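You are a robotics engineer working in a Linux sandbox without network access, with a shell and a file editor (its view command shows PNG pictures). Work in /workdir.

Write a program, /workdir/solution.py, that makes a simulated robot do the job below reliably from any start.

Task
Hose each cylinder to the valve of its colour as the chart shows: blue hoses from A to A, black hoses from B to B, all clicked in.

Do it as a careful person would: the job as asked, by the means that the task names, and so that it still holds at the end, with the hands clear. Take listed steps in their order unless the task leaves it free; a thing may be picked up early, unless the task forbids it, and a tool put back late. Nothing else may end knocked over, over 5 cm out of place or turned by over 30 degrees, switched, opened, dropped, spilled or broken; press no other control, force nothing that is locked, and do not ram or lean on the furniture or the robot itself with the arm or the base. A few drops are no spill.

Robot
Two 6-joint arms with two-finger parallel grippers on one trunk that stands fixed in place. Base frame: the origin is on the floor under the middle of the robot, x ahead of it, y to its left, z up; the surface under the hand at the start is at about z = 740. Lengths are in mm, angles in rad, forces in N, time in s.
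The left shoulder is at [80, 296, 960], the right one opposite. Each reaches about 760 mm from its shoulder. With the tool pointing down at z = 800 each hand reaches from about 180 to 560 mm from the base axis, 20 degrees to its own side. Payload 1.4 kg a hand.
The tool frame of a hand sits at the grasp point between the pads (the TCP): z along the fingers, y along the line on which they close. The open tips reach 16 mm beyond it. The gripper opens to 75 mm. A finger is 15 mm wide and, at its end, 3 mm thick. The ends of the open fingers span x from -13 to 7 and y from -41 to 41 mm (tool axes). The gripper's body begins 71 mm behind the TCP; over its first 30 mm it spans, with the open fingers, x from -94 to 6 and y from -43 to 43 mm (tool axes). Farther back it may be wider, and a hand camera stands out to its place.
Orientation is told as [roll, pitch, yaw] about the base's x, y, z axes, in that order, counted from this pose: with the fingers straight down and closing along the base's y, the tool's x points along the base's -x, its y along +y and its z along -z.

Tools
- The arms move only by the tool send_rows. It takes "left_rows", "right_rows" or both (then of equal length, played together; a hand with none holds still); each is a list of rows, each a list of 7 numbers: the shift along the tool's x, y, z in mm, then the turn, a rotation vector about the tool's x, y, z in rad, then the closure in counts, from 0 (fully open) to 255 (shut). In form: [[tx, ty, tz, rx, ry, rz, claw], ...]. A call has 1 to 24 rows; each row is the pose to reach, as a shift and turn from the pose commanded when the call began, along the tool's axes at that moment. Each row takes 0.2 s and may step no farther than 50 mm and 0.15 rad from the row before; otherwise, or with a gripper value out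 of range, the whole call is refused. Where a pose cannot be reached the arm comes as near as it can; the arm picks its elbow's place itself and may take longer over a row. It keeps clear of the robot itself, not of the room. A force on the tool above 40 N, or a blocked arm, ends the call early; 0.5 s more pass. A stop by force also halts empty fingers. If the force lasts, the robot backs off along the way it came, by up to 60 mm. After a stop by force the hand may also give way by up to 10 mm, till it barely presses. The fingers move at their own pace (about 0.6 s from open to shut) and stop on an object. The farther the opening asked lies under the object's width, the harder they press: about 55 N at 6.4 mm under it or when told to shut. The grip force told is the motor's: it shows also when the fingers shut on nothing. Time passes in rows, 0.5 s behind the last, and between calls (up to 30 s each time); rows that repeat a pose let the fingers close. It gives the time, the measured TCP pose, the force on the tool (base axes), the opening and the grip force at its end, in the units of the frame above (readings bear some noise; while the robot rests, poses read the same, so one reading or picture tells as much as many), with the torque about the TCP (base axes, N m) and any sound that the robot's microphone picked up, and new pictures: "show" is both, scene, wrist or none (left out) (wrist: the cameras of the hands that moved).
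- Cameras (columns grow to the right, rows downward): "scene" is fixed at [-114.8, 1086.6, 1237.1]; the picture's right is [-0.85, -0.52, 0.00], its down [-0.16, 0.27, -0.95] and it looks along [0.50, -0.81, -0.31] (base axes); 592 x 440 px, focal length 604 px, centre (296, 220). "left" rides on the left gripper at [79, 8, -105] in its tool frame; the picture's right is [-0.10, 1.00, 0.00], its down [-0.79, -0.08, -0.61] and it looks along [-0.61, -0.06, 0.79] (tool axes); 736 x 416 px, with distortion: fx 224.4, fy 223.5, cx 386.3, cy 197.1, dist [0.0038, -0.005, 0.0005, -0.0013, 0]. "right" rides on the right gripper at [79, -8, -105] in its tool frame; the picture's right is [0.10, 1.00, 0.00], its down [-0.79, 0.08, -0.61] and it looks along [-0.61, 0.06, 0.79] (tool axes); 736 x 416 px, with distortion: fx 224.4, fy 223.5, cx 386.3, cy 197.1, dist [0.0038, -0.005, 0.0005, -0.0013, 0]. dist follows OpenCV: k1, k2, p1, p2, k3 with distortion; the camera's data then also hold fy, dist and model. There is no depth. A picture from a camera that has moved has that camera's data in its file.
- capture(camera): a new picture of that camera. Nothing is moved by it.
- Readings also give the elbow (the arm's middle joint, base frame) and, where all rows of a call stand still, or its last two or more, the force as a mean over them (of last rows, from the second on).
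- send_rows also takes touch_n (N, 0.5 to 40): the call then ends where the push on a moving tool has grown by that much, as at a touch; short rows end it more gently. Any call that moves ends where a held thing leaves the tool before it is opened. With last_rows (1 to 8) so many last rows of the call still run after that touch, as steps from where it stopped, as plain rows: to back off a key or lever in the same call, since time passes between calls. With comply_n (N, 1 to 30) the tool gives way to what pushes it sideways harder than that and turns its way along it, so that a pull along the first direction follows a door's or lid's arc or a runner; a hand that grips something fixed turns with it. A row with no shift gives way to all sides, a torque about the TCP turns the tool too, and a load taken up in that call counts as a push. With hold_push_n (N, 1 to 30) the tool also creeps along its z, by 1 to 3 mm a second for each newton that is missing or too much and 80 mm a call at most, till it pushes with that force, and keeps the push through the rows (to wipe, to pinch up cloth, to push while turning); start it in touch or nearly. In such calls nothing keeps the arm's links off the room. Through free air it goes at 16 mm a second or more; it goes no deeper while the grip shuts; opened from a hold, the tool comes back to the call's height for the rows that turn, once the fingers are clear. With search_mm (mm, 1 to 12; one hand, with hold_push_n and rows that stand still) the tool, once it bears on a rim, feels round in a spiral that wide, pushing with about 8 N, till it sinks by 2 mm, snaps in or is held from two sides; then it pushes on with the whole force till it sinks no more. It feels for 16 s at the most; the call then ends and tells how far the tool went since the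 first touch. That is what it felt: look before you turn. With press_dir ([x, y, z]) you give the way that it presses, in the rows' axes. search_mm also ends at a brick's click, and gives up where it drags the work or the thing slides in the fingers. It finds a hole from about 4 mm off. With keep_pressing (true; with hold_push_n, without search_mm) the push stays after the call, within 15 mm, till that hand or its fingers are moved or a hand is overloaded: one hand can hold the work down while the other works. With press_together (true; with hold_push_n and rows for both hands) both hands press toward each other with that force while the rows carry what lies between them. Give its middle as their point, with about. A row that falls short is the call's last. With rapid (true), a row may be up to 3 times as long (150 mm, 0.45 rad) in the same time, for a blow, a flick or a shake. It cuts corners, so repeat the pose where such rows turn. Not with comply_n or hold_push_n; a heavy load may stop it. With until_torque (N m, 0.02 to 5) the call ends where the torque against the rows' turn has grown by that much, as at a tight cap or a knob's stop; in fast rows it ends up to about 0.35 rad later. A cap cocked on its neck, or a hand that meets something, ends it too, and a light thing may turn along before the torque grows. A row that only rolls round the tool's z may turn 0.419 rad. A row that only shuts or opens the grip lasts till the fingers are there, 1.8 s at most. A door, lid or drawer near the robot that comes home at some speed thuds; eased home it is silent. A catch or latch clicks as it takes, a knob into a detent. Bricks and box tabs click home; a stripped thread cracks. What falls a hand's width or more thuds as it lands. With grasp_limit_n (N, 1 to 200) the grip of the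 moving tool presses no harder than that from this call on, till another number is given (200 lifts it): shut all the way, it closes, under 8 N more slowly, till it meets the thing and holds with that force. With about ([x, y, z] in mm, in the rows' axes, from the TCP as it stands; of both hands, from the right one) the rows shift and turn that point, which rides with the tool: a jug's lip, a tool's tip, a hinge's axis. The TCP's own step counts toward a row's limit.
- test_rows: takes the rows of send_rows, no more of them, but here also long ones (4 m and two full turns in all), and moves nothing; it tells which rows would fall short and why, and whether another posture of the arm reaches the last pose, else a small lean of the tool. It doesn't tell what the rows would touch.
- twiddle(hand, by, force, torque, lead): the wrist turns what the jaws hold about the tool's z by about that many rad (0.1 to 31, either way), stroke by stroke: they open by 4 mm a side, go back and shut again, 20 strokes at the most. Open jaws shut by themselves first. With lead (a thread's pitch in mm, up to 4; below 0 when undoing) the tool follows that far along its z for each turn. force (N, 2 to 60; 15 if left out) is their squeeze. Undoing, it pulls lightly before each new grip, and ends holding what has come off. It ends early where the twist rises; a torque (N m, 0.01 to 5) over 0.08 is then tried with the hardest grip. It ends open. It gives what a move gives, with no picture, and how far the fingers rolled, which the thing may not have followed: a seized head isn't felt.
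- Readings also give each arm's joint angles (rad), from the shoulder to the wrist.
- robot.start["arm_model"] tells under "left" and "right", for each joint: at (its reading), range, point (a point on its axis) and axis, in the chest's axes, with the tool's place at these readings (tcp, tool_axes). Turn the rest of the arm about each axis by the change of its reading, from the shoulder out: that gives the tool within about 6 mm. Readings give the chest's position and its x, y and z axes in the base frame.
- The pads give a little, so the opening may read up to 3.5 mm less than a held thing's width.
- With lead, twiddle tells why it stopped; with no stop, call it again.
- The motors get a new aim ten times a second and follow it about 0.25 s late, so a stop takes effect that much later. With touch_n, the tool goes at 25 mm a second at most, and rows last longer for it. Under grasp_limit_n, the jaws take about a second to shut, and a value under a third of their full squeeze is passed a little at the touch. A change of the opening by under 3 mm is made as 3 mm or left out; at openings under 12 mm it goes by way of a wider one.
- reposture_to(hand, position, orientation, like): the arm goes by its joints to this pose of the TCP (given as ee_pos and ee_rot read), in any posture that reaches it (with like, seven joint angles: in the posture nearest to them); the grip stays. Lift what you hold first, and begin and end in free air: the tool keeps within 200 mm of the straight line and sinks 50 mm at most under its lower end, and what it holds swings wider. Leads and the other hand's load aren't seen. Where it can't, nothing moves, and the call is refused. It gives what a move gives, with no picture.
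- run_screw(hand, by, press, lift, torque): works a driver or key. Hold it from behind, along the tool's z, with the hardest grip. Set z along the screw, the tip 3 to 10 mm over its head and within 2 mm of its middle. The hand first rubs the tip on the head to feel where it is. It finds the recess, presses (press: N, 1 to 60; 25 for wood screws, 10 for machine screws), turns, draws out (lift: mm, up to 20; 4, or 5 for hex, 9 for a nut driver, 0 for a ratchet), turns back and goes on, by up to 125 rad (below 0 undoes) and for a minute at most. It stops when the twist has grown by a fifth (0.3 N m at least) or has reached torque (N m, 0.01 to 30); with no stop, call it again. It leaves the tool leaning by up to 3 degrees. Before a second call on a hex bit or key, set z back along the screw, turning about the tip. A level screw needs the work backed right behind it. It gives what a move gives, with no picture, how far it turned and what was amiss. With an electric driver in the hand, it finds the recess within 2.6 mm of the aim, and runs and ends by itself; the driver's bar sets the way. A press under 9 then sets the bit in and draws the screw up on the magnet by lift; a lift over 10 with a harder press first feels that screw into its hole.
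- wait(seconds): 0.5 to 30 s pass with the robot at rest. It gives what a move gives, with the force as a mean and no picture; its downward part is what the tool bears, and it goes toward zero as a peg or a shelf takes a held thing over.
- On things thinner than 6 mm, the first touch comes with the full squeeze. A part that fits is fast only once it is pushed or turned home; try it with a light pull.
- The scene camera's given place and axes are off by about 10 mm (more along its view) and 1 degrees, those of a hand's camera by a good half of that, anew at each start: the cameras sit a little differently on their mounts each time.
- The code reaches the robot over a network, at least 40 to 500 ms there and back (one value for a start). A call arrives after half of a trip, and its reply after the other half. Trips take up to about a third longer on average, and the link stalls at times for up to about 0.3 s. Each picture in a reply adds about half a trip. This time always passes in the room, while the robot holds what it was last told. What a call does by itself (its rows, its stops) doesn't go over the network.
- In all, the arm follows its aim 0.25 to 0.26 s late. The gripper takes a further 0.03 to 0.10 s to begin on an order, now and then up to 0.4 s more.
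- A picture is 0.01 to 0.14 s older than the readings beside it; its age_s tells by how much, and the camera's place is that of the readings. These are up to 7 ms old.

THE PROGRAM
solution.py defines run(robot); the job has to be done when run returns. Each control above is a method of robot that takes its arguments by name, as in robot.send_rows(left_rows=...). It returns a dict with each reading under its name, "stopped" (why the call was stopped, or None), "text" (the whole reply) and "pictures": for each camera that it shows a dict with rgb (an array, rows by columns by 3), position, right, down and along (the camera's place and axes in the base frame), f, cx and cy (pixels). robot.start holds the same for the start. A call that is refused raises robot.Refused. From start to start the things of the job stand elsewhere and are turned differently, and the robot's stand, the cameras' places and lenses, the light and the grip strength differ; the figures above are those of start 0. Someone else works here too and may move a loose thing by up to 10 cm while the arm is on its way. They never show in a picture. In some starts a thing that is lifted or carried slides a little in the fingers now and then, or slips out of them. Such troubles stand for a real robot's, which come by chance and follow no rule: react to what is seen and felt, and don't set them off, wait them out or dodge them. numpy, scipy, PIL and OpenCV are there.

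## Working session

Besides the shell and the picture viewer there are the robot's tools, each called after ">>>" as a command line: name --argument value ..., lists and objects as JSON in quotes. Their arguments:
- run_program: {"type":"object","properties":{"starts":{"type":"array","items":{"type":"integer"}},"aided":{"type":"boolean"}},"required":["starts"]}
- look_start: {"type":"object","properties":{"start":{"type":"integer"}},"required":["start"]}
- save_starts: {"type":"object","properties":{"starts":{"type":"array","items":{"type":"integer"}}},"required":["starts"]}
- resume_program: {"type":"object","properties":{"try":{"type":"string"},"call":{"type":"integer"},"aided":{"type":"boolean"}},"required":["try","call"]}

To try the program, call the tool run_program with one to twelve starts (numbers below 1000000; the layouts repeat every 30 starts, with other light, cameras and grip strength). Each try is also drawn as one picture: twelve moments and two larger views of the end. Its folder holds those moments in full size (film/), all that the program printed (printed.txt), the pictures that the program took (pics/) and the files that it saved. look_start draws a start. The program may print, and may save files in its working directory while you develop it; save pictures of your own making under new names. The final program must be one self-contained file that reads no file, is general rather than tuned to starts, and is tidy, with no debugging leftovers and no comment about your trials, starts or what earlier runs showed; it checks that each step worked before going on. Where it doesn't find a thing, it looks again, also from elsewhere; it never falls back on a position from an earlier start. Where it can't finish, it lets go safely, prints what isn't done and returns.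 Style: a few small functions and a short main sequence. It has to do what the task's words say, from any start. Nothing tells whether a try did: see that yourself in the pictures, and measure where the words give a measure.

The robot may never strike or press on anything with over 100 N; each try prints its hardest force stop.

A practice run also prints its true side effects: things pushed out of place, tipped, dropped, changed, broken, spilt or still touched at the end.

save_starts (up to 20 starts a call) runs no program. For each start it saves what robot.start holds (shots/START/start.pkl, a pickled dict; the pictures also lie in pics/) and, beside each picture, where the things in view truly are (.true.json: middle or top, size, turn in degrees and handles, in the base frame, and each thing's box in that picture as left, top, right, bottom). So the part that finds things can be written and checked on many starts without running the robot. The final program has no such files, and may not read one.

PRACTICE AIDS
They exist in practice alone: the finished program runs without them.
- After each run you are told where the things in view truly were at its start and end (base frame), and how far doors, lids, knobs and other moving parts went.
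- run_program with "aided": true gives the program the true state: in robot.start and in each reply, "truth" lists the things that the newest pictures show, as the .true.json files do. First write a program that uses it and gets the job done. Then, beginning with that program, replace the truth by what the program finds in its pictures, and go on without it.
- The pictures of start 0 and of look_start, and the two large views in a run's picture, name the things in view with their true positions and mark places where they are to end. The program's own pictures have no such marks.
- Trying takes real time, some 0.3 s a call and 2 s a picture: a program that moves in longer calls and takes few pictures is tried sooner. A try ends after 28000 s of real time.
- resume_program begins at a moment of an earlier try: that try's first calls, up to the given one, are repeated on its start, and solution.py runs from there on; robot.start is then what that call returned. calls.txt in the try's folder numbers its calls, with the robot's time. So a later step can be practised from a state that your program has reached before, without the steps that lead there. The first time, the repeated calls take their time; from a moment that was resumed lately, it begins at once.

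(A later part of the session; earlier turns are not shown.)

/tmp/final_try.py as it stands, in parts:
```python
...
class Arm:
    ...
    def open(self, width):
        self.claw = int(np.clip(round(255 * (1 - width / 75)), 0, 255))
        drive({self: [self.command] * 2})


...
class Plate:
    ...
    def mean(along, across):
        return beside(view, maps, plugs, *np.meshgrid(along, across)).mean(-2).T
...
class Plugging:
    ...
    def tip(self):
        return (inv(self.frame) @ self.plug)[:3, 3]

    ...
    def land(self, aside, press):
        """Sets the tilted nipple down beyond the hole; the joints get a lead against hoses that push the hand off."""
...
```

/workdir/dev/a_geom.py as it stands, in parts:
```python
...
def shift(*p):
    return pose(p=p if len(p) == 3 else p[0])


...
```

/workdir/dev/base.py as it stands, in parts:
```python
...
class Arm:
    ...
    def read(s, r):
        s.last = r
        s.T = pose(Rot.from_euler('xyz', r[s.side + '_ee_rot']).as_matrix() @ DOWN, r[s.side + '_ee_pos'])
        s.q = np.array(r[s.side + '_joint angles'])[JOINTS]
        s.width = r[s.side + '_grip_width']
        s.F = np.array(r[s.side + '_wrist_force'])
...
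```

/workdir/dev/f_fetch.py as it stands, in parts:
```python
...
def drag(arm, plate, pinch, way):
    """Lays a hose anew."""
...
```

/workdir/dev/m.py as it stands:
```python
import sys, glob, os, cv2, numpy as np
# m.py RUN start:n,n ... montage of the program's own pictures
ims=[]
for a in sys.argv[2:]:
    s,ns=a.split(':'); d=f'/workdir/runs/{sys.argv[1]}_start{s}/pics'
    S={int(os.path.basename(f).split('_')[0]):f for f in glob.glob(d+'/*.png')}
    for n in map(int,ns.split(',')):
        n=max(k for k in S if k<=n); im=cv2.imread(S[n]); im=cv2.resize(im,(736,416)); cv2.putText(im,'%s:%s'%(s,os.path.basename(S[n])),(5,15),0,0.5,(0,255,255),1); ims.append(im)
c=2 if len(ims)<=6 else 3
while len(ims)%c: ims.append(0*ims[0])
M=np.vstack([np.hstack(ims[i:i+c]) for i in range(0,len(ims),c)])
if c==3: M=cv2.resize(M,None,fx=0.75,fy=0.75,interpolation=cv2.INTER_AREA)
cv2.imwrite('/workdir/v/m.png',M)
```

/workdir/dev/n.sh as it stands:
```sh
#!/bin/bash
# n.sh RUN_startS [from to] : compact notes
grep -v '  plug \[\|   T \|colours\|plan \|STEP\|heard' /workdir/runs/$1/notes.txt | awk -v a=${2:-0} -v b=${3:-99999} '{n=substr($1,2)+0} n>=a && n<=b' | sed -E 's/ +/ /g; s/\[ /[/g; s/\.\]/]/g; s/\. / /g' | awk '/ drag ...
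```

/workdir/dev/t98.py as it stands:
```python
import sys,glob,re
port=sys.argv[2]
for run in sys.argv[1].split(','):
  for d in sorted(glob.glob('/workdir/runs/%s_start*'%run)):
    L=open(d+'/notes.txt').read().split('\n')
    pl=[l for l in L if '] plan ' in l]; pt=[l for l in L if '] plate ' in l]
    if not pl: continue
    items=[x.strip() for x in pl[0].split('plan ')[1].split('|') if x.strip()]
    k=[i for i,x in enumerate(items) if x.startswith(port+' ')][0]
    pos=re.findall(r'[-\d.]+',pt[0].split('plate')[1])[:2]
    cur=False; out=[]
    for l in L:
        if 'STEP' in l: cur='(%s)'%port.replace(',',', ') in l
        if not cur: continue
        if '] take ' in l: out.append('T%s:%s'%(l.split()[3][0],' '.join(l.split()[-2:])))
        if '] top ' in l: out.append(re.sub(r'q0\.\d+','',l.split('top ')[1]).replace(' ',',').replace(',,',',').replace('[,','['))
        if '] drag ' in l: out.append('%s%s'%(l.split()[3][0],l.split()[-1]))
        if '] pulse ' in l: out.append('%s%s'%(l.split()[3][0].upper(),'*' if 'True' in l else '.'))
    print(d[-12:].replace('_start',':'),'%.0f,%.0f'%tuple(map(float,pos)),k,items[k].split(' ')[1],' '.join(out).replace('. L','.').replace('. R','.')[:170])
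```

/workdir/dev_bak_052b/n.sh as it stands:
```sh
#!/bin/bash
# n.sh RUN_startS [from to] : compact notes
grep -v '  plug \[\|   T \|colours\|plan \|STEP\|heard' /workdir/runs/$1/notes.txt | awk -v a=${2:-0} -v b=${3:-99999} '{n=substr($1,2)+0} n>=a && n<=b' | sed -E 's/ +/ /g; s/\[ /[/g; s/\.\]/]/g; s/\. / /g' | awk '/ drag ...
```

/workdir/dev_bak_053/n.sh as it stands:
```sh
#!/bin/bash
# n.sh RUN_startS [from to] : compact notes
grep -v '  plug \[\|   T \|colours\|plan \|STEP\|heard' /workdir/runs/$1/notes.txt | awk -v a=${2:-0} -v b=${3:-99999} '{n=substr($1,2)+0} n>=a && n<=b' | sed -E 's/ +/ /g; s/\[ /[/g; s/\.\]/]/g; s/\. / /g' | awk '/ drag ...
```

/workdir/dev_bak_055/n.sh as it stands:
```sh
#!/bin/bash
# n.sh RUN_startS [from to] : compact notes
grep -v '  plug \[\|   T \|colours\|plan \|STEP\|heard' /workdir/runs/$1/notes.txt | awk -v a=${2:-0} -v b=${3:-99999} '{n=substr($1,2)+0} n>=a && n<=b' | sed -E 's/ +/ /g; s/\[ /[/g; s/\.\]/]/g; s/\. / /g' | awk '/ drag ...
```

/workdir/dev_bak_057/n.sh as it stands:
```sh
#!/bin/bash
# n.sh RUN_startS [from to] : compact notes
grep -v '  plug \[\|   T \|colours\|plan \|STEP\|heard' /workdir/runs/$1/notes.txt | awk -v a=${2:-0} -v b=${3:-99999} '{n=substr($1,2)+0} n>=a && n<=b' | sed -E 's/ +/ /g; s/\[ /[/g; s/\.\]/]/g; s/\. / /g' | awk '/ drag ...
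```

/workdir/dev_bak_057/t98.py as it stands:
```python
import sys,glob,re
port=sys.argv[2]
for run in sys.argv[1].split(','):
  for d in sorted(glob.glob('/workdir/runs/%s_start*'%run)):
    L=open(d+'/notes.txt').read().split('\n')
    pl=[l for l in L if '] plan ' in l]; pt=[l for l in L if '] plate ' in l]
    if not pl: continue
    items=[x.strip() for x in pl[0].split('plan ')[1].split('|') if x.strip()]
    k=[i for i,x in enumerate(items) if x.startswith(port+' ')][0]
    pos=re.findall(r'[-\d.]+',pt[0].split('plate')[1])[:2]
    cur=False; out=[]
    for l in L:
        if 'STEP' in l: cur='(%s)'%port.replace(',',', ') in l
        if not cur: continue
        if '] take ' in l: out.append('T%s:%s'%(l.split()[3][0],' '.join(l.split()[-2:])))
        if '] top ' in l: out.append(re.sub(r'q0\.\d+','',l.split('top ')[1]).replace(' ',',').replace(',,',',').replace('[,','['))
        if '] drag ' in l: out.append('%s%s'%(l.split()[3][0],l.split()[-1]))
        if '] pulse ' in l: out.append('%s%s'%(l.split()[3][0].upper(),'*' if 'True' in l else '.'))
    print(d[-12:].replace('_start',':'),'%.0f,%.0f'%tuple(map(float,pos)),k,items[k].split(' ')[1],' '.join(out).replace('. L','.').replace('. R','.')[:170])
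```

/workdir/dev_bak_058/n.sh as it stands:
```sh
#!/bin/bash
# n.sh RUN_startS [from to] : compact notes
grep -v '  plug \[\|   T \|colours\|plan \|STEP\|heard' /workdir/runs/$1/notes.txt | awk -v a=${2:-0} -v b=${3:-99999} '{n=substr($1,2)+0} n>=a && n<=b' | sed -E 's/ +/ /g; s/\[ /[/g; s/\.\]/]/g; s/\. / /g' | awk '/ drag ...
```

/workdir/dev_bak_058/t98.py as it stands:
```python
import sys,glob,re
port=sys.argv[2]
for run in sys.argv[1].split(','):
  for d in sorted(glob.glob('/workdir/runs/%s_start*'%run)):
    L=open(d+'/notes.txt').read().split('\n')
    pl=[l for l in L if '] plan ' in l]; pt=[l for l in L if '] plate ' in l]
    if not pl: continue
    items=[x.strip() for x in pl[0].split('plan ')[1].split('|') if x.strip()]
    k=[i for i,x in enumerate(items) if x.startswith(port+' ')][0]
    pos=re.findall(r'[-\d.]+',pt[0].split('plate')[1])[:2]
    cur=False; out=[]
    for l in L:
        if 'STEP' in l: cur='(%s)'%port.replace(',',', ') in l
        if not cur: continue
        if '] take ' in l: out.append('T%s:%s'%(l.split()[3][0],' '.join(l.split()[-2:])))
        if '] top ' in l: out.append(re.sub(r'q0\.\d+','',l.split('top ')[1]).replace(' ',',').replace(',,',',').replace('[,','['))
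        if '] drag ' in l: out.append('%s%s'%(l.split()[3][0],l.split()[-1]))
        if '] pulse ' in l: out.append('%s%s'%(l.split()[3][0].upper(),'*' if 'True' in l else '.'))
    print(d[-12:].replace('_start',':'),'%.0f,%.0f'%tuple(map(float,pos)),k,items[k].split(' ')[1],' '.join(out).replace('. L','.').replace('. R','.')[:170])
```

View /workdir/v/m.png

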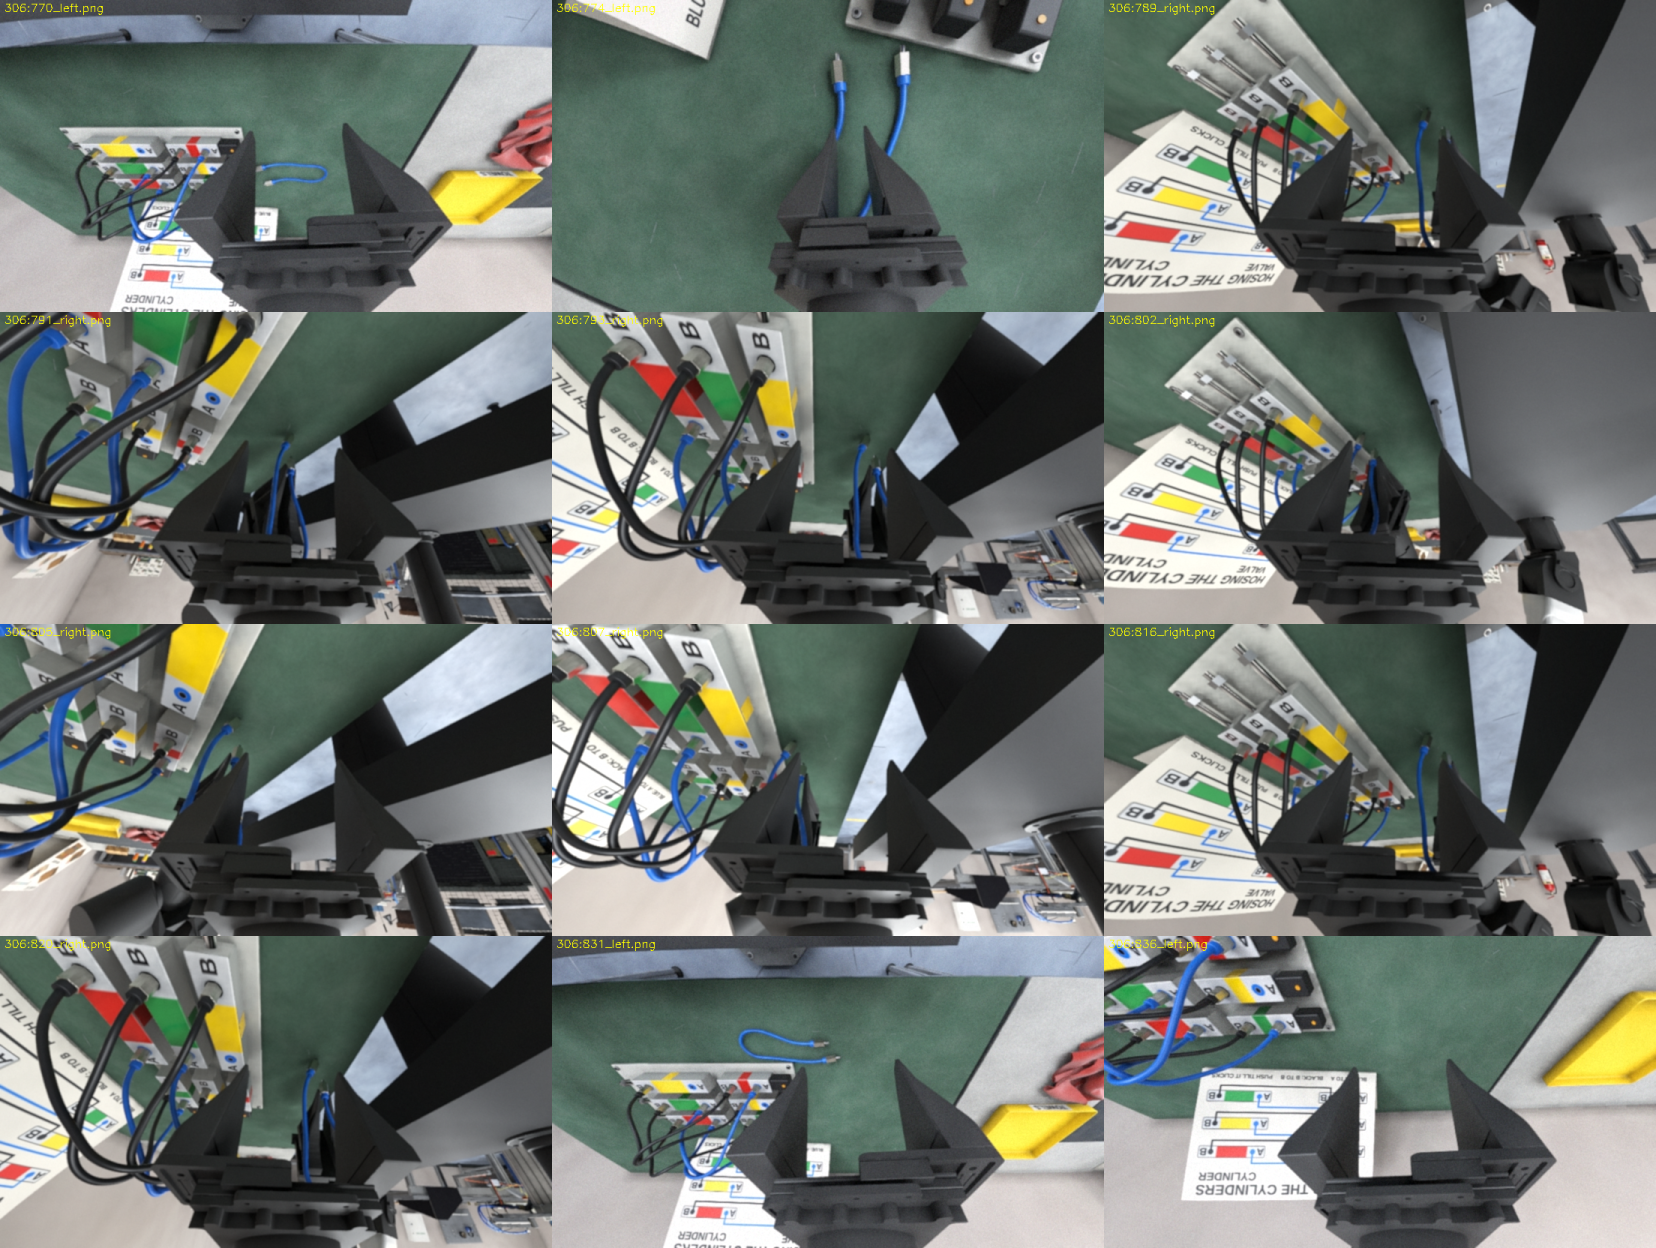

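```bash
cd /workdir/dev; python3 m.py 058 307:707,716,734,752,786,800,863,865,867,889,913,934
```

```text
(no output)
```

View /workdir/v/m.png

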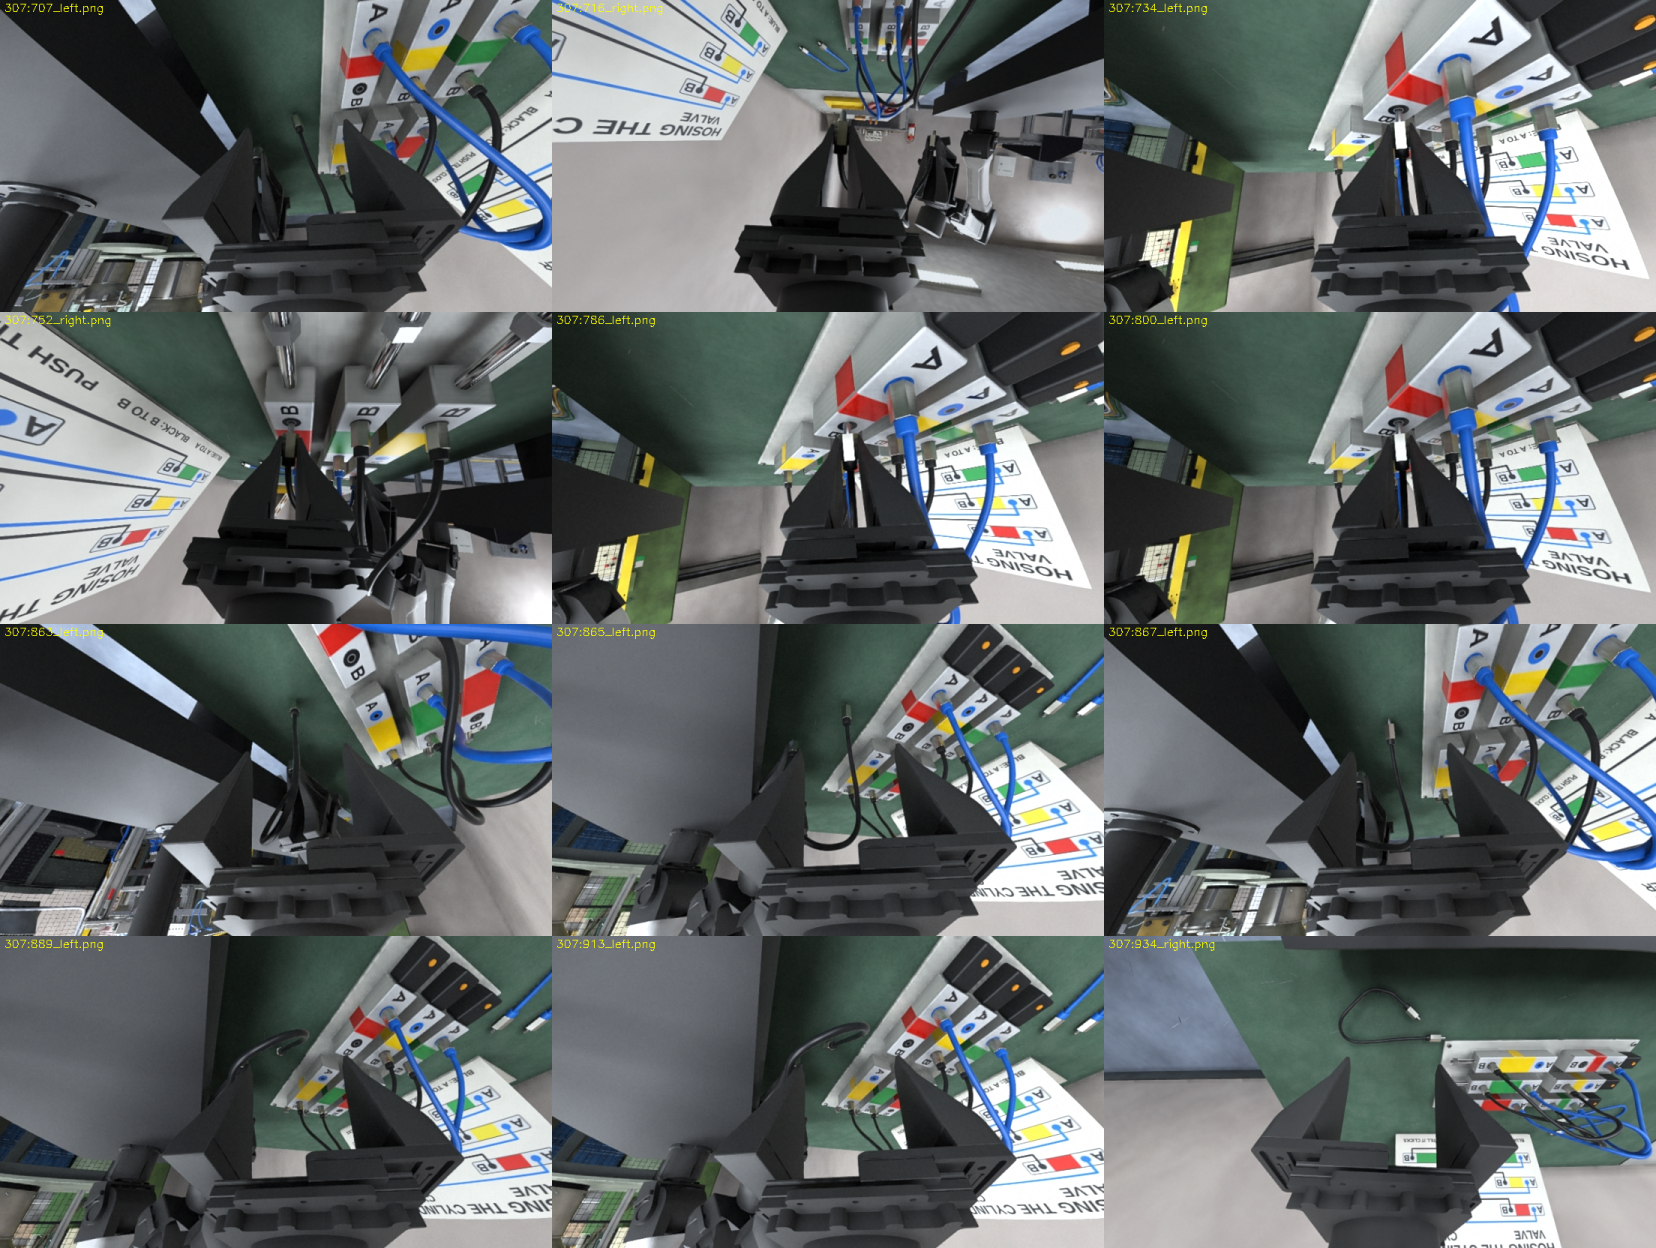

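```bash
cd /workdir/dev; python3 ev.py 057; python3 t98.py 057 1,11 | cut -c1-260
```

```text
182 1201s 
   (9,7)@41 ok (8,6)@157 ok (5,3)@283 D ok (0,10)@430 ok (1,11)@566 D ok (4,2)@716 D2 P T r+ l+ R* L. L* =OK <empty>
183 1573s 
   (9,7)@43 ok (8,6)@159 D ok (5,3)@307 D !gone@339 ok (0,10)@469 D ok (1,11)@611 P !pick@625 D P T l+2 r+ L.2 l- landed at [ 3.454  2.9 @766 !port@809 T l+ r+ L* R* =OK 
   (4,2)@921 D ok <empty>
187 1748s 
   (9,7)@41 ok (8,6)@160 P T r+ l+ R.5 r+ R.5 !port@330 T !take@350 T !take@375 !stand@388 !STOP@396 ok (5,3)@538 D ok (0,10)@686 D ok (1,11)@846 D P T l+ r+ L. L* R* =OK 
   (4,2)@1002 D2 !pinch@1076
188 1684s 
   (9,7)@38 D2 ok (8,6)@198 D2 ok (5,3)@373 D ok (0,10)@524 ok (1,11)@651 P T l+ r+ L.5 l-5 !port@917 T l+ r+ L* R* =OK 
   (4,2)@1035 D ok <empty>
190 1351s 
   (9,7)@40 ok (8,6)@156 D ok (5,3)@298 ok (0,10)@429 ok (1,11)@549 D2 ok (4,2)@714 D ok <empty>
191 1264s 
   (9,7)@43 ok (8,6)@170 P T r+ l+ R* L. L* =OK 
   (5,3)@292 D2 ok (4,2)@462 D P T r+ l+ R* L. L* =OK 
   (0,10)@601 D !STOP@620 D P T r+ l+ R* L. L* =OK 
   (1,11)@777 D P T l+ r+ L.2 L* R. R* =OK <empty>
194 1130s 
   (9,7)@40 ok (8,6)@162 ok (5,3)@286 D P T l+ r+ L. L* R* =OK 
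   (0,10)@438 ok (1,11)@561 ok (4,2)@693 D ok <empty>
196 1801s 
   (9,7)@38 D ok (8,6)@171 ok (5,3)@305 D P T l+ r+ L* R. R* =OK 
   (4,2)@470 D2 P T !take@559 T !take@584 T !take@609 P T r+ l+ R. R* L* =OK 
   (0,10)@742 ok (1,11)@869 D ok <empty>
200 1256s 
   (9,7)@43 ok (8,6)@159 D ok (5,3)@302 ok (0,10)@429 D ok (1,11)@568 D ok (4,2)@710 ok <empty>
202 1650s 
   (9,7)@40 ok (8,6)@155 ok (5,3)@283 D ok (0,10)@441 P T r+ l- l+ R* L* =OK 
   (1,11)@586 P T l+2 r+ L.5 landed at [ 0.395 -4.99@708 !port@751 T l+ r+ L.4 landed at [ 3.973 -1.73@843 !port@886 T !take@906 T !take@927 !stand@940 D P T l+ r+ R* =OK 
   (4,2)@1115 D ok <empty>
204 1445s 
   (9,7)@38 ok (8,6)@151 ok (5,3)@276 P T l+ r+ L. L* R* =OK 
   (0,10)@398 D ok (1,11)@549 P T l+ r+ L.5 l+ landed at [ 4.592 -5.19@663 !port@706 T l+ r+ L.5 l- l+ landed at [ 5.753 -3.50@835 !port@878 T l+ r+ L* R. R* =OK 
   (4,2)@987 D ok <empty>
206 1414s 
   (9,7)@44 P T l+ r+ L* R. R* =OK 
   (8,6)@165 D ok (5,3)@313 D P T l+ r+ L* R. R* =OK 
   (0,10)@459 D P T r+ l+ R.2 R* L* =OK 
   (1,11)@614 D ok (4,2)@767 D ok <empty>
057:182 398,-19 4 429@-55[-30,-30]/1@80 Tl:0.05 13.5 [-0.5,0.,],[-1.2,-1.7] l5.7 r6.1 L* R*
057:183 457,-13 4 223@-35[-30,-30]/1@80 Tl:0.02 13.3 [-0.7,0.4],[0.,-2.] l4.2 l3.4 r5.5 L.. l2.1 Tl:0.05 11.9 [-0.5,0.3],[-0.2,-2.,] l6.4 r5.8 L* R*
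057:187 404,-15 4 429@-55[-30,-30]/1@80 Tl:0.05 13.6 [-2.,,0.5],[-1.5,-0.7] l4.5 r4.7 L.* R*
057:188 390,69 4 429@-55[-30,-30]/1@80 Tl:0.05 13.4 [-2.2,0.2],[0.8,-1.2] l3.4 r5.8 L..... l1.5 l1.2 l2.1 l-0.8 l0.9 Tl:0.05 12.0 [-2.5,0.2],[0.8,-1.2] l5.8 r5.9 L* R*
057:190 399,-25 4 429@-55[-30,-30]/1@80 Tl:0.02 13.4 [-1.2,0.6],[-2.,-1.2] l6.6 r5.1 L* R*
057:191 387,-13 5 572@-60*[-30,-30]/1@80 Tl:0.05 13.7 [-2.3,0.4],[-2.8,-0.2] l6.8 r4.8 L..* R.*
057:194 395,-22 4 429@-55[-30,-30]/1@80 Tl:0.05 13.7 [-1.,,1.1],[2.2,-1.,] l6.8 r6.3 L* R*
057:196 414,69 5 382@-50[-30,-30]/1@80 Tl:0.05 13.7 [-0.8,-0.,],[-1.,-1.] l7.5 r4.7 L* R*
057:200 395,-24 4 429@-55[-30,-30]/1@80 Tl:0.05 13.4 [-1.7,0.5],[2.,-1.7] l5.0 r6.0 L* R*
057:202 460,66 4 223@-35[-30,-30]/1@80 Tl:0.02 13.7 [-0.7,0.4],[2.5,-1.5] l5.5 l3.1 r7.2 L..... Tl:0.02 13.7 [-1.5,-0.,],[2.2,-1.5] l7.1 r5.9 L.... Tl:0.0 0.0 Tl:0.05 3.4 Tl:0.05 12.0 [-2.3,0.2],[0.2,-1.7] l12
057:204 387,76 4 523@-55[-30,-30]/1@80 Tl:0.05 13.2 [-3.5,0.,],[2.,-0.7] l3.7 r6.0 L..... l2.4 Tl:0.08 13.5 [-2.5,-0.1],[2.,-0.7] l3.4 r6.0 L..... l2.2 l3.1 Tl:0.05 11.9 [-3.3,-0.1],[2.,-0.7] l6.2 r6.3 L* R.*
057:206 444,118 4 223@-35[-30,-30]/1@80 Tl:0.02 13.4 [-2.8,0.2],[-2.5,-1.7] l6.0 r7.0 L* R*
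```

```bash
cd /workdir/dev; W=250 ./n.sh 057_start202 640 890 | grep -v '>>' | cut -c1-330; echo; W=250 ./n.sh 057_start204 580 665 | grep -v '>>' | cut -c1-330
```

```text
[656 830s] drag left 59 hole -4.6 [8.3 -0.9 1 ] ..9.. 6.5:[-2.5 0.3 -0.3] 6.5:[-2.5 0.2 -0.6] press 4.0 side 1.0 upright 5.5
[665 842s] land left [5.9 1.3 0.5] [7.8 -1.3 8.8] [-0 -0.01 0 -0.01 -0.01 -0 ] q0.43[-1 0.2] 13.3 2 
[671 850s] drag left 59 hole 1.6 [6.3 -3.6 -1.5] 3.5:[-0.4 0.5 -2.6] 3.5:[-0.8 0.3 -2.7] press 6.0 side -0.1 upright 3.1
[676 854s] land right [11.6 1 6 ] [0 0 0 0 0 0] q0.70[2.5 -1.2] 13.4 2 
[692 867s] drag right 56 hole -0.9 [9 2.7 -0.5] ..5.. 3.5:[-2.3 0 -0.4] 4.0:[-2.4 -0 -0.6] press 4.0 side -0.4 upright 7.2
[693 870s] pulse left 0.7 25+4 [6.2 1 -3.2] [7.3 0.3 -3.9] sunk 3.6 False
[695 875s] pulse left -2.5 26+6 [7.1 1 -4.1] [7.1 0.2 -4.9] sunk 4.7 False
[697 879s] pulse left -5.6 22+3 [7.4 0.3 -4.3] [7.4 -1 -4.6] sunk 4.4 False
[699 884s] pulse left 3.8 28+5 [7.5 -0.5 -4.4] [9 0.8 -5.2] sunk 5.0 False
[701 889s] pulse left 7.0 28+4 [9.3 -0.8 -5.3] [10.3 -1 -6.3] sunk 6.1 False
[708 898s] land left [10.5 -2.1 8.5] [-0 -0.01 0 -0.01 -0.01 -0 ] q0.32[-1.7 0.8] 12.0 2 
[708 898s] MISHAP landed at [0.395 -4.99 -6.823]
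[751 941s] MISHAP a plug did not go into its port
[762 964s] standing [(0.85, [269.0, 11.0, 741.0]), (0.65, [239.0, 13.0, 741.0])]
[762 964s] lifted 2.99
[766 972s] take left [264 14.3 740.7] axis [0.13 0.182 -0.975] miss [0.37 0.85 0.04 -0 -0 0 ] 0.02 13.7
[770 978s] top q0.59[-1.5 -0 ] q0.44[2.2 -1.5]
[778 987s] land left [7.2 -3 3.8] [9.6 1.6 5.7] [0 -0 -0 -0 0 0] q0.43[-1.2 -0 ] 13.5 2 
[806 1009s] drag left 59 hole -5.0 [11.3 1.5 2.2] ..11.. 6.5:[-6.6 0.4 -0 ] 6.5:[-6.7 0.3 -0.3] press 4.0 side -1.6 upright 7.1
[811 1013s] land right [11.4 4 7.1] [0 0 0 0 0 0] q0.56[2.5 -2.2] 12.7 2 
[825 1025s] drag right 56 hole -1.1 [9.6 2.6 -0.4] ..4.. 3.5:[-1 0.5 0 ] 4.0:[-1.1 0.8 -0.1] press 4.0 side -0.8 upright 5.9
[826 1028s] pulse left 0.7 25+6 [-3.7 2.6 -4 ] [-2.1 2.9 -4.1] sunk 7.3 False
[828 1032s] pulse left -2.5 22+4 [-2 2.8 -4.3] [-1.7 2.9 -4.3] sunk 7.5 False
[830 1037s] pulse left 3.8 27+6 [-1.3 1.2 -4.4] [-0.3 2.9 -5 ] sunk 8.2 False
[833 1042s] stay left
[834 1042s] stay right
[834 1042s] pulse left 7.0 28+5 [-0.4 2.9 -5.5] [5.8 0.9 -4 ] sunk 7.4 False
[843 1053s] land left [6.2 2.4 4.9] [13.5 0.1 6.8] [-0 -0 -0.01 -0.02 0 0.01] q0.25[-0.2 -0 ] 12.0 2 
[843 1053s] MISHAP landed at [3.973 -1.735 -6.518]
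[886 1096s] MISHAP a plug did not go into its port

[586 781s] take left [234.4 -13.8 740.1] axis [0.092 0.184 -0.979] miss [-1.87 1.51 1.03 -0.01 -0 0 ] 0.05 13.2
[590 786s] top q0.60[-3.5 0 ] q0.60[2 -0.7]
[596 794s] land left [9.1 -1.7 4.4] [0 0 0 0 0 0] q0.44[-3.5 0.1] 13.2 3 
[606 804s] drag left 59 hole 0.1 [7.5 -2.1 -0.9] ..2.. 3.5:[1.8 -0.8 -1.6] 3.5:[1.8 -0.8 -1.8] press 4.0 side 0.7 upright 3.7
[611 808s] land right [11 2.1 6.6] [0 0 0 0 0 0] q0.57[2.5 -0.7] 13.5 1 
[627 822s] drag right 56 hole -0.2 [10.2 2.9 -0.8] ..5.. 3.5:[-1.6 0 -0.5] 4.0:[-1.8 -0.1 -0.4] press 4.0 side -0.5 upright 6.0
[628 824s] pulse left 0.7 25+4 [4.9 -2.9 -4.1] [5.8 -2.6 -4.9] sunk 4.6 False
[630 828s] pulse left -2.5 19+6 [5.7 -2.8 -4.8] [5.9 -2.9 -4.9] sunk 4.5 False
[632 832s] pulse left 3.8 27+5 [6.2 -3.8 -5.5] [5.5 -2.6 -5.8] sunk 5.4 False
[634 836s] pulse left 7.0 28+5 [6.4 -3.8 -5.7] [6.4 -4.1 -6 ] sunk 5.6 False
[636 841s] pulse left -5.6 14+0 [7.9 -2.7 -4.9] [8 -3.2 -4.9] sunk 4.6 False
[645 854s] land left [6.2 -0.2 4.6] [9.6 -0.5 4.8] [-0.01 -0 -0 -0.01 0 0 ] q0.39[-5.5 -0.1] 12.5 3 
[656 866s] drag left 59 hole 3.0 [6.4 -4.3 -2.5] ..2.. 3.5:[3.9 0.4 -2.9] 4.0:[3.9 0.4 -2.9] press 4.0 side 0.3 upright 2.4
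[663 875s] land left [10.6 -2.8 6 ] [-0.01 -0 -0 -0.01 0 0 ] q0.32[-3.8 0 ] 11.9 3 
[663 875s] MISHAP landed at [4.592 -5.192 -7.191]
```

```bash
cd /workdir/dev; cat > t113.py <<'EOF'
import re, sys, glob, numpy as np
from collections import defaultdict
T=defaultdict(list)
for f in sorted(glob.glob('/workdir/runs/05[67]_start*/notes.txt')):
    run=f.split('/')[3]; hose=None; drag={}; land={}; take=None
    for l in open(f):
        m=re.search(r'STEP \((\d+), (\d+)\)',l)
        if m: hose=int(m[1]),int(m[2])
        m=re.search(r'\] land (\w+) .*q(\S+?)\[(.*?)\] (\S+) ',l)
        if m: land[m[1]]=float(m[4])
        m=re.search(r'\] drag (\w+) (\d+) hole (\S+) .*\[(.*?)\]\?? press (\S+) side (\S+) upright (\S+)',l)
        if m: drag[m[1]]=(float(m[3]),np.array(m[4].split(),float),float(m[7]),int(m[2]))
        m=re.search(r'\] pulse (\w+) (\S+) (\d+)\+(\d+) \[(.*?)\] \[(.*?)\] sunk (\S+) (\w+)',l)
        if m and m[1] in drag:
            d=drag.pop(m[1]); port=hose[m[1]=='right']
            T[port].append((run,d[3],land[m[1]],d[0],*d[1],*(np.array(m[5].split(),float)-d[1]),d[2],float(m[7]),m[8]=='True'))
for p in sorted(T):
    A=np.array([t[1:] for t in T[p]],float)
    print('port',p,len(A),'slant w hole tip(3) shift(3) upright sunk click',A.mean(0).round(1),'sd',A[:,[2,6,7,9]].std(0).round(1))
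for t in T[1]: print(t[0],np.array(t[1:],float).round(1))
EOF
python3 -c "
import numpy as np; np.set_printoptions(suppress=True,linewidth=200); exec(open('t113.py').read())"
```

```text
port 0 24 slant w hole tip(3) shift(3) upright sunk click [56.  13.5  1.2  1.8 -0.2 -1.7  1.6 -1.1 -3.8  5.   9.7  1. ] sd [1.  0.6 0.7 0.6]
port 1 40 slant w hole tip(3) shift(3) upright sunk click [59.  12.8 -2.6 -2.9 -0.1 -0.7  3.  -0.5 -3.   5.3  7.4  0.3] sd [1.8 1.8 1.6 1.4]
port 2 11 slant w hole tip(3) shift(3) upright sunk click [59.  13.4 -3.6 -4.3 -0.2  0.4  1.4  0.1 -4.7  6.6 11.3  0.9] sd [1.4 0.8 1.1 0.8]
port 3 12 slant w hole tip(3) shift(3) upright sunk click [56.  13.6  1.   2.2  0.3 -1.7  1.6  1.1 -3.8  5.4  9.5  0.8] sd [1.  0.9 0.7 0.6]
port 4 11 slant w hole tip(3) shift(3) upright sunk click [56.  13.6  1.4  0.9 -0.1 -1.4  1.2 -1.2 -2.7  4.6  8.6  0.8] sd [0.7 0.8 0.5 0.3]
port 5 12 slant w hole tip(3) shift(3) upright sunk click [59.  13.4 -2.7 -2.1 -0.3 -0.2  1.5 -1.  -4.9  6.2 10.4  0.8] sd [1.6 0.3 1.  0.9]
port 6 14 slant w hole tip(3) shift(3) upright sunk click [59.  13.4 -3.3 -2.9  0.  -0.4  1.9  0.8 -4.8  6.9 11.1  0.9] sd [1.7 1.1 1.1 1.3]
port 7 12 slant w hole tip(3) shift(3) upright sunk click [56.  13.5  0.6  1.5  0.2 -1.6  2.1  1.2 -4.2  6.  10.3  0.9] sd [1.2 1.1 0.6 0.5]
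port 8 12 slant w hole tip(3) shift(3) upright sunk click [56.  13.5  0.5  1.7 -0.1 -2.   1.3 -1.5 -3.8  5.4  9.3  0.9] sd [1.1 0.5 0.5 0.5]
port 9 12 slant w hole tip(3) shift(3) upright sunk click [59.  13.5 -2.4 -1.8 -0.2 -0.4  1.5 -1.5 -5.7  6.8 11.3  1. ] sd [1.8 0.7 0.6 0.6]
port 10 24 slant w hole tip(3) shift(3) upright sunk click [59.  13.2 -3.9 -4.  -0.   0.2  1.7  0.9 -6.1  7.8 11.4  0.7] sd [1.2 0.8 0.5 1.1]
port 11 18 slant w hole tip(3) shift(3) upright sunk click [56.  13.4  0.6  0.2  0.2 -1.1  1.9  1.2 -4.7  6.  10.1  0.9] sd [1.4 0.7 0.6 0.7]
056_start151 [59.  13.5 -3.6 -3.2  0.2 -0.3  2.1 -1.3 -4.   6.7 11.5  1. ]
056_start152 [59.  13.2 -3.8 -2.8 -0.9 -0.   3.6 -2.  -3.2  5.1  5.8  0. ]
056_start152 [59.  11.6 -5.  -9.9 -0.9  1.3  3.7 -2.1 -4.1  5.4  6.8  0. ]
056_start152 [59.  11.6 -5.  -8.1 -0.4 -2.5  5.7 -0.5 -1.2  8.1  8.2  0. ]
056_start153 [59.  13.6 -2.4 -1.2 -0.  -0.4  1.   0.2 -3.5  4.9  9.2  1. ]
056_start157 [59.  13.6 -4.1 -3.7  0.4  0.2  1.4  3.  -4.   6.  10.5  1. ]
056_start158 [59.  13.4 -2.1 -1.2 -1.1 -0.2  2.3 -1.7 -2.7  3.8  4.4  0. ]
056_start158 [59.  12.   0.4  0.9 -0.4 -1.8  2.6 -3.4 -1.3  3.3  3.6  0. ]
056_start158 [59.  11.9 -0.2 -0.2  0.4 -1.7  6.  -2.5 -1.1  3.1  3.6  0. ]
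056_start160 [59.  12.  -1.3  0.  -0.2 -0.9  3.5 -0.9 -2.7  4.6  4.6  0. ]
056_start160 [59.  12.8 -5.  -8.3  2.  -0.6  2.5  2.2 -2.4  6.5  8.7  0. ]
056_start160 [59.  11.8 -4.1 -5.7  0.1 -2.6  6.1 -1.5 -2.1  7.   7.9  0. ]
056_start160 [59.  11.7 -0.8 -4.   0.2 -4.1  8.7 -0.3 -1.3  7.   8.6  0. ]
056_start161 [59.  11.9 -4.1 -6.1 -0.1  0.3  1.7 -1.3 -4.9  6.9  8.5  0. ]
056_start164 [59.  11.4 -5.  -6.5 -0.1  1.2  3.3  2.7 -4.   5.8  6.3  0. ]
056_start164 [59.  11.5 -0.2 -3.6  0.5 -1.6  4.   1.9 -2.8  5.1  5.2  0. ]
056_start166 [59.  13.7 -5.  -4.4 -0.2  0.1  5.7 -0.8 -2.7  5.5  7.2  0. ]
056_start170 [59.  13.3 -3.1 -3.2  1.1 -0.5  2.2  2.9 -3.3  5.   6.5  0. ]
056_start170 [59.  11.9 -2.3 -1.8 -0.3 -0.6  2.2 -0.6 -1.7  4.1  4.3  0. ]
056_start170 [59.  11.9 -2.  -1.5 -0.4 -1.2  1.7  0.6 -1.   3.9  3.8  0. ]
056_start170 [59.  13.7 -3.9 -3.9 -0.6  0.6  2.5 -0.6 -3.8  4.9  6.8  0. ]
056_start174 [59.  13.3 -2.1 -0.6 -0.3 -0.4  1.3 -0.5 -4.   5.8 10.5  1. ]
056_start176 [59.  13.3 -0.7  0.5  0.3 -1.2  2.6 -0.2 -1.9  3.9  4.9  0. ]
057_start182 [59.  13.5 -2.  -1.3  0.1 -0.9  1.6 -1.8 -4.   5.7 10.   1. ]
057_start183 [59.  11.9  1.1  3.  -0.4 -2.4  3.3 -0.7 -0.6  3.4  3.6  0. ]
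057_start183 [59.  11.9 -4.7 -2.1 -0.3 -0.5  2.4 -2.1 -4.1  6.4 11.4  1. ]
057_start187 [59.  13.6 -3.4 -3.5  0.2 -1.   3.8  0.8 -1.6  4.5  6.8  0. ]
057_start188 [59.  13.3 -1.7  0.6 -0.8 -0.7  4.1 -2.1 -1.8  3.4  4.   0. ]
057_start188 [59.  12.  -2.6 -2.4  0.  -0.3  1.7 -0.4 -3.7  5.8 10.2  1. ]
057_start190 [59.  13.4 -3.  -2.6 -0.9 -0.5  0.9 -1.7 -4.6  6.6 11.6  1. ]
057_start191 [59.  13.7 -4.8 -7.   0.2  0.5  2.5  0.  -3.4  6.8  8.3  0. ]
057_start194 [59.  13.7 -3.4 -2.7 -0.6  0.   1.8 -1.5 -5.1  6.8 11.   1. ]
057_start196 [59.  13.7 -3.5 -6.5  0.4  1.   2.9  0.2 -5.1  7.5 12.4  1. ]
057_start200 [59.  13.4 -2.  -1.3 -0.1 -0.2  1.5 -0.9 -3.7  5.   9.4  1. ]
057_start202 [59.  13.3  1.6 -0.8  0.3 -2.7  7.   0.7 -0.5  3.1  3.6  0. ]
057_start202 [59.  13.5 -5.  -6.7  0.3 -0.3  3.   2.3 -3.7  7.1  7.3  0. ]
057_start204 [59.  13.2  0.1  1.8 -0.8 -1.8  3.1 -2.1 -2.3  3.7  4.6  0. ]
057_start204 [59.  13.2 -0.6  0.3 -0.8 -1.4  2.3 -2.1 -2.5  3.4  4.8  0. ]
057_start204 [59.  11.9 -2.2 -1.2 -0.3 -0.7  0.4 -1.4 -4.7  6.2 10.6  1. ]
057_start206 [59.  13.4 -3.5 -3.9  0.   0.3  1.5 -0.4 -4.   6.  10.   1. ]
```

```bash
cd /workdir/dev; grep -h '\] plan' ../runs/057_start{182,183,188,196,202,206}/notes.txt ../runs/055_start12*/notes.txt | cut -c1-220; cat p3.py; cat e_two.py e_res.py restore.py; cat t101.py
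```

```text
[41 72s] plan 9,7 0@-90/0@90 | 8,6 11@-65/294@55[-30,30] | 5,3 112@-80[-30,-30]/0@90 | 0,10 0@-90/305@80[0,-32] | 1,11 429@-55[-30,-30]/1@80 | 4,2 86@-55[-30,30]/355@55[-30,30] |
[43 80s] plan 9,7 0@-90/0@90 | 8,6 11@-65/294@55[-30,30] | 5,3 112@-80[-30,-30]/0@90 | 0,10 0@-90/305@80[0,-32] | 1,11 223@-35[-30,-30]/1@80 | 4,2 86@-55[-30,30]/318@35[-30,30] |
[38 72s] plan 9,7 0@-90/0@90 | 8,6 11@-65/294@55[-30,30] | 5,3 112@-80[-30,-30]/0@90 | 0,10 0@-90/305@80[0,-32] | 1,11 429@-55[-30,-30]/1@80 | 4,2 86@-55[-30,30]/355@55[-30,30] |
[38 83s] plan 9,7 0@-90/0@90 | 8,6 11@-65/294@55[-30,30] | 5,3 112@-80[-30,-30]/0@90 | 4,2 42@-55/294@55[-30,30] | 0,10 23@-90/305@80[0,-32] | 1,11 382@-50[-30,-30]/1@80 |
[40 71s] plan 9,7 0@-90/0@90 | 8,6 11@-65/294@55[-30,30] | 5,3 112@-80[-30,-30]/0@90 | 0,10 0@-90/325@80[-30,-30] | 1,11 223@-35[-30,-30]/1@80 | 4,2 86@-55[-30,30]/318@35[-30,30] |
[44 85s] plan 9,7 0@-90/0@90 | 8,6 11@-65/294@55[-30,30] | 5,3 112@-80[-30,-30]/0@90 | 0,10 0@-85/325@80[-30,-30] | 1,11 223@-35[-30,-30]/1@80 | 4,2 86@-55[-30,30]/318@35[-30,30] |
[46 86s] plan 9,7 0@-90/0@90 | 8,6 11@-65/294@55[-30,30] | 5,3 112@-80[-30,-30]/0@90 | 4,2 42@-55/294@55[-30,30] | 0,10 23@-90/305@80[0,-32] | 1,11 382@-50[-30,-30]/1@80 |
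[43 85s] plan 9,7 0@-90/0@90 | 8,6 11@-65/294@55[-30,30] | 5,3 112@-80[-30,-30]/0@90 | 4,2 42@-55/295@60[-30,30] | 0,10 23@-90/305@80[0,-32] | 1,11 614@-65*[-30,-30]/1@80 |
from t69 import *
import time
PL=[(499,-19,222,-70,3),(460,17,204,50,-6),(488,76,168,30,0),(398,-19,174,0,0),(512,103,162,-10,0),(395,-21,210,-100,3),(387,-13,228,0,3),(391,69,204,-110,6),(485,-73,222,110,0),(489,130,192,-110,3),(430,120,165,-100,0),(430,-70,165,0,-5)]
def put(p):
    plate.place=np.array([*p[:2],778,0.]); plate.chart=shift(p[2],p[3],-38)@turn(2,np.radians(p[4]))@turn(1,CHART_LEAN)
if __name__=='__main__':
  for p in PL:
    put(p); print(p[:3],end=' '); t=time.time(); plan(plate,HOSES)
  print(time.time()-t); put(PL[1])
  U=[(9,7),(8,6),(5,3),(0,10),(1,11),(4,2)]
  for port,yaw,before in((6,65,U[:1]),(5,-100,U[:2]),(5,-90,U[:2]),(10,80,U[:3]),(1,-40,U[:4]),(1,-60,U[:4]),(1,-5,U[:4]),(4,-55,U[:5]),(2,55,U[:5]),(9,-70,U[1:5]),(5,-90,[U[i] for i in(0,1,3,4)])):
            h=[h for h in U if port in h][0]; k=h.index(port); s,a,w=stances(arms[k],plate,port,h[1-k],U); i=np.argmin(abs(s-[np.radians(yaw),0.66,0,0,0]).sum(1)); print('   old',port,yaw,[int(w[h][i]) for h in before],end=';')


def run(robot):
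    plate = learn_plate(make_arms(robot))
    steps = plan(plate, plate.wanted())
    keep('cal', st=state(plate)); dbg('plate', plate.place, plate.rms, len(plate.sightings))
    for hose, stances in steps:
        if hose in ((0, 10), (1, 11)):
            connect(plate, hose, stances)
            dbg('DONE', hose, hose in plate.hoses)
TLIMIT=700


def run(robot):
    plate = restore(robot)
    finish(plate, [s for s in plan(plate, plate.wanted()) if s[0] not in plate.hoses])
# usage: restore.py RUN CALL  -> x_state.py with the last state kept up to that call
from view import *
d,n=sys.argv[1],int(sys.argv[2]); L=load(d)
rec=[r for r in L if 'st' in r and r['n']<=n][-1]; st=rec['st']
G={}; exec(open('a_geom.py').read(),G)
for r in L:
    if r.get('call')=='send_rows' and rec['n']<r['n']<=n:
        for i,s in enumerate(('left','right')):
            if s+'_rows' in r['kw']: st['cmd'][i]=st['cmd'][i]@G['twist'](r['kw'][s+'_rows'][-1])
def lit(v):
    if isinstance(v,np.ndarray): return 'np.array(%r)'%v.tolist()
    if isinstance(v,(list,tuple)): return '['+','.join(map(lit,v))+']'
    if isinstance(v,dict): return '{'+','.join('%r:%s'%(k,lit(x)) for k,x in v.items())+'}'
    if isinstance(v,np.generic): return repr(v.item())
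    return repr(v)
claw={}
for r in L:
    if r.get('call')=='send_rows' and r['n']<=n:
        for s in('left','right'):
            if s+'_rows' in r['kw']: claw[s]=r['kw'][s+'_rows'][-1][6]
open('x_state.py','w').write('ST=%s\nCLAW=%r\n'%(lit(st),claw)+'''
def restore(robot):
    robot.start=dict(robot.wait(seconds=0.5),arm_model=MODEL); robot.start['pictures']={s:robot.capture(camera=s)['pictures'][s] for s in('left','right')}
    arms=make_arms(robot); plate=Plate(arms); plate.place=ST['place']
    for a,e,m in zip(arms,ST['err'],ST['mount']):
        a.error=e; a.mount=m; a.claw=CLAW[a.side]
    plate.chart=ST.get('chart',plate.chart)
    plate.colours=[ST['colours']]; plate.rms=0
    for a,c in zip(arms,ST.get('cmd',[])): a.command=c
    for a,g in zip(arms,ST.get('grip',[])): a.grip=g and Grip(g['plug'],g['bend'])
    plate.hoses=[tuple(h) for h in ST['hoses']]
    return plate
''')
# true tilt of the held plugs at the top and at the landing against the model's
import pickle,sys,glob,re,numpy as np
def nums(s): return [float(x) for x in re.findall(r'-?\d+\.?\d*',s)]
rows=[]
for d in sorted(glob.glob('/workdir/runs/%s_*'%sys.argv[1])):
    L=pickle.load(open(d+'/log.pkl','rb'))
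    truth={r['n']:r['truth'] for r in L if r.get('truth') and r.get('pictures')}
    hov=[r for r in L if r.get('tag')=='hover']
    cur=None
    for l in open(d+'/notes.txt'):
        if not l.startswith('['): continue
        n=int(l[1:].split()[0])
        if '] take ' in l:
            side=l.split()[3]; v=nums(l.split(side)[1]); cur=dict(s=d[-3:],side=side,x=v[0],r=v[-2],w=v[-1],top='',land='',n=n,p=''); rows.append(cur)
            from scipy.spatial.transform import Rotation as Ro
            rep=[r for r in L if r['n']==n and r.get('call')][0]; R=Ro.from_euler('xyz',rep[side+'_ee_rot']).as_matrix(); cur['psi']=np.degrees(np.arcsin(R[1,1])); cur['roll']=np.degrees(np.arcsin(R[2,1]))
            k=max(k for k in truth if k<n); c=np.array(v[:3])-19*np.array(v[3:6])
            t=min((t for t in truth[k] if 'plug' in t['name']),key=lambda t:np.linalg.norm(t['centre']-c),default=None)
            cur['stand']=t['tilt'] if t and np.linalg.norm(t['centre']-c)<30 else None
        if not cur: continue
        if '] top ' in l and not cur['top']:
            ts={tuple(t['centre']):t['tilt'] for k in (n-1,n) for t in truth.get(k,[]) if 'plug' in t['name'] and t['centre'][2]>815}
            ts=sorted(ts.items(),key=lambda t:-t[0][1])
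            if len(ts)==2: cur['top']='%d|%d'%(ts[cur['side']=='right'][1],ts[cur['side']=='left'][1])
            else: cur['top']='?'
        if '] land '+cur['side'] in l and not cur['land']:
            h=[h for h in hov if h['n']==n][0]; c=(h['plug']@[-19,0,0,1])[:3]
            t=min((t for t in truth[n] if 'plug' in t['name']),key=lambda t:np.linalg.norm(t['centre']-c))
            cur['land']='%+.0f'%(t['tilt']-np.degrees(np.arccos(-h['plug'][2,0]))) if np.linalg.norm(t['centre']-c)<25 and t['tilt']>6 else '?'
        if '] pulse '+cur['side'] in l: cur['p']+='*' if 'True' in l else '.'
for r in sorted(rows,key=lambda r:(r['r'],r['psi'])):
    if r['top'] and (r['top']!='?' or r['land']!='?'): print(r['s'],r['side'][0],r['r'],r['w'],'x%.0f psi %.0f roll %.0f'%(r['x'],r['psi'],r['roll']),'land',r['land'],r['p'][:8])
```

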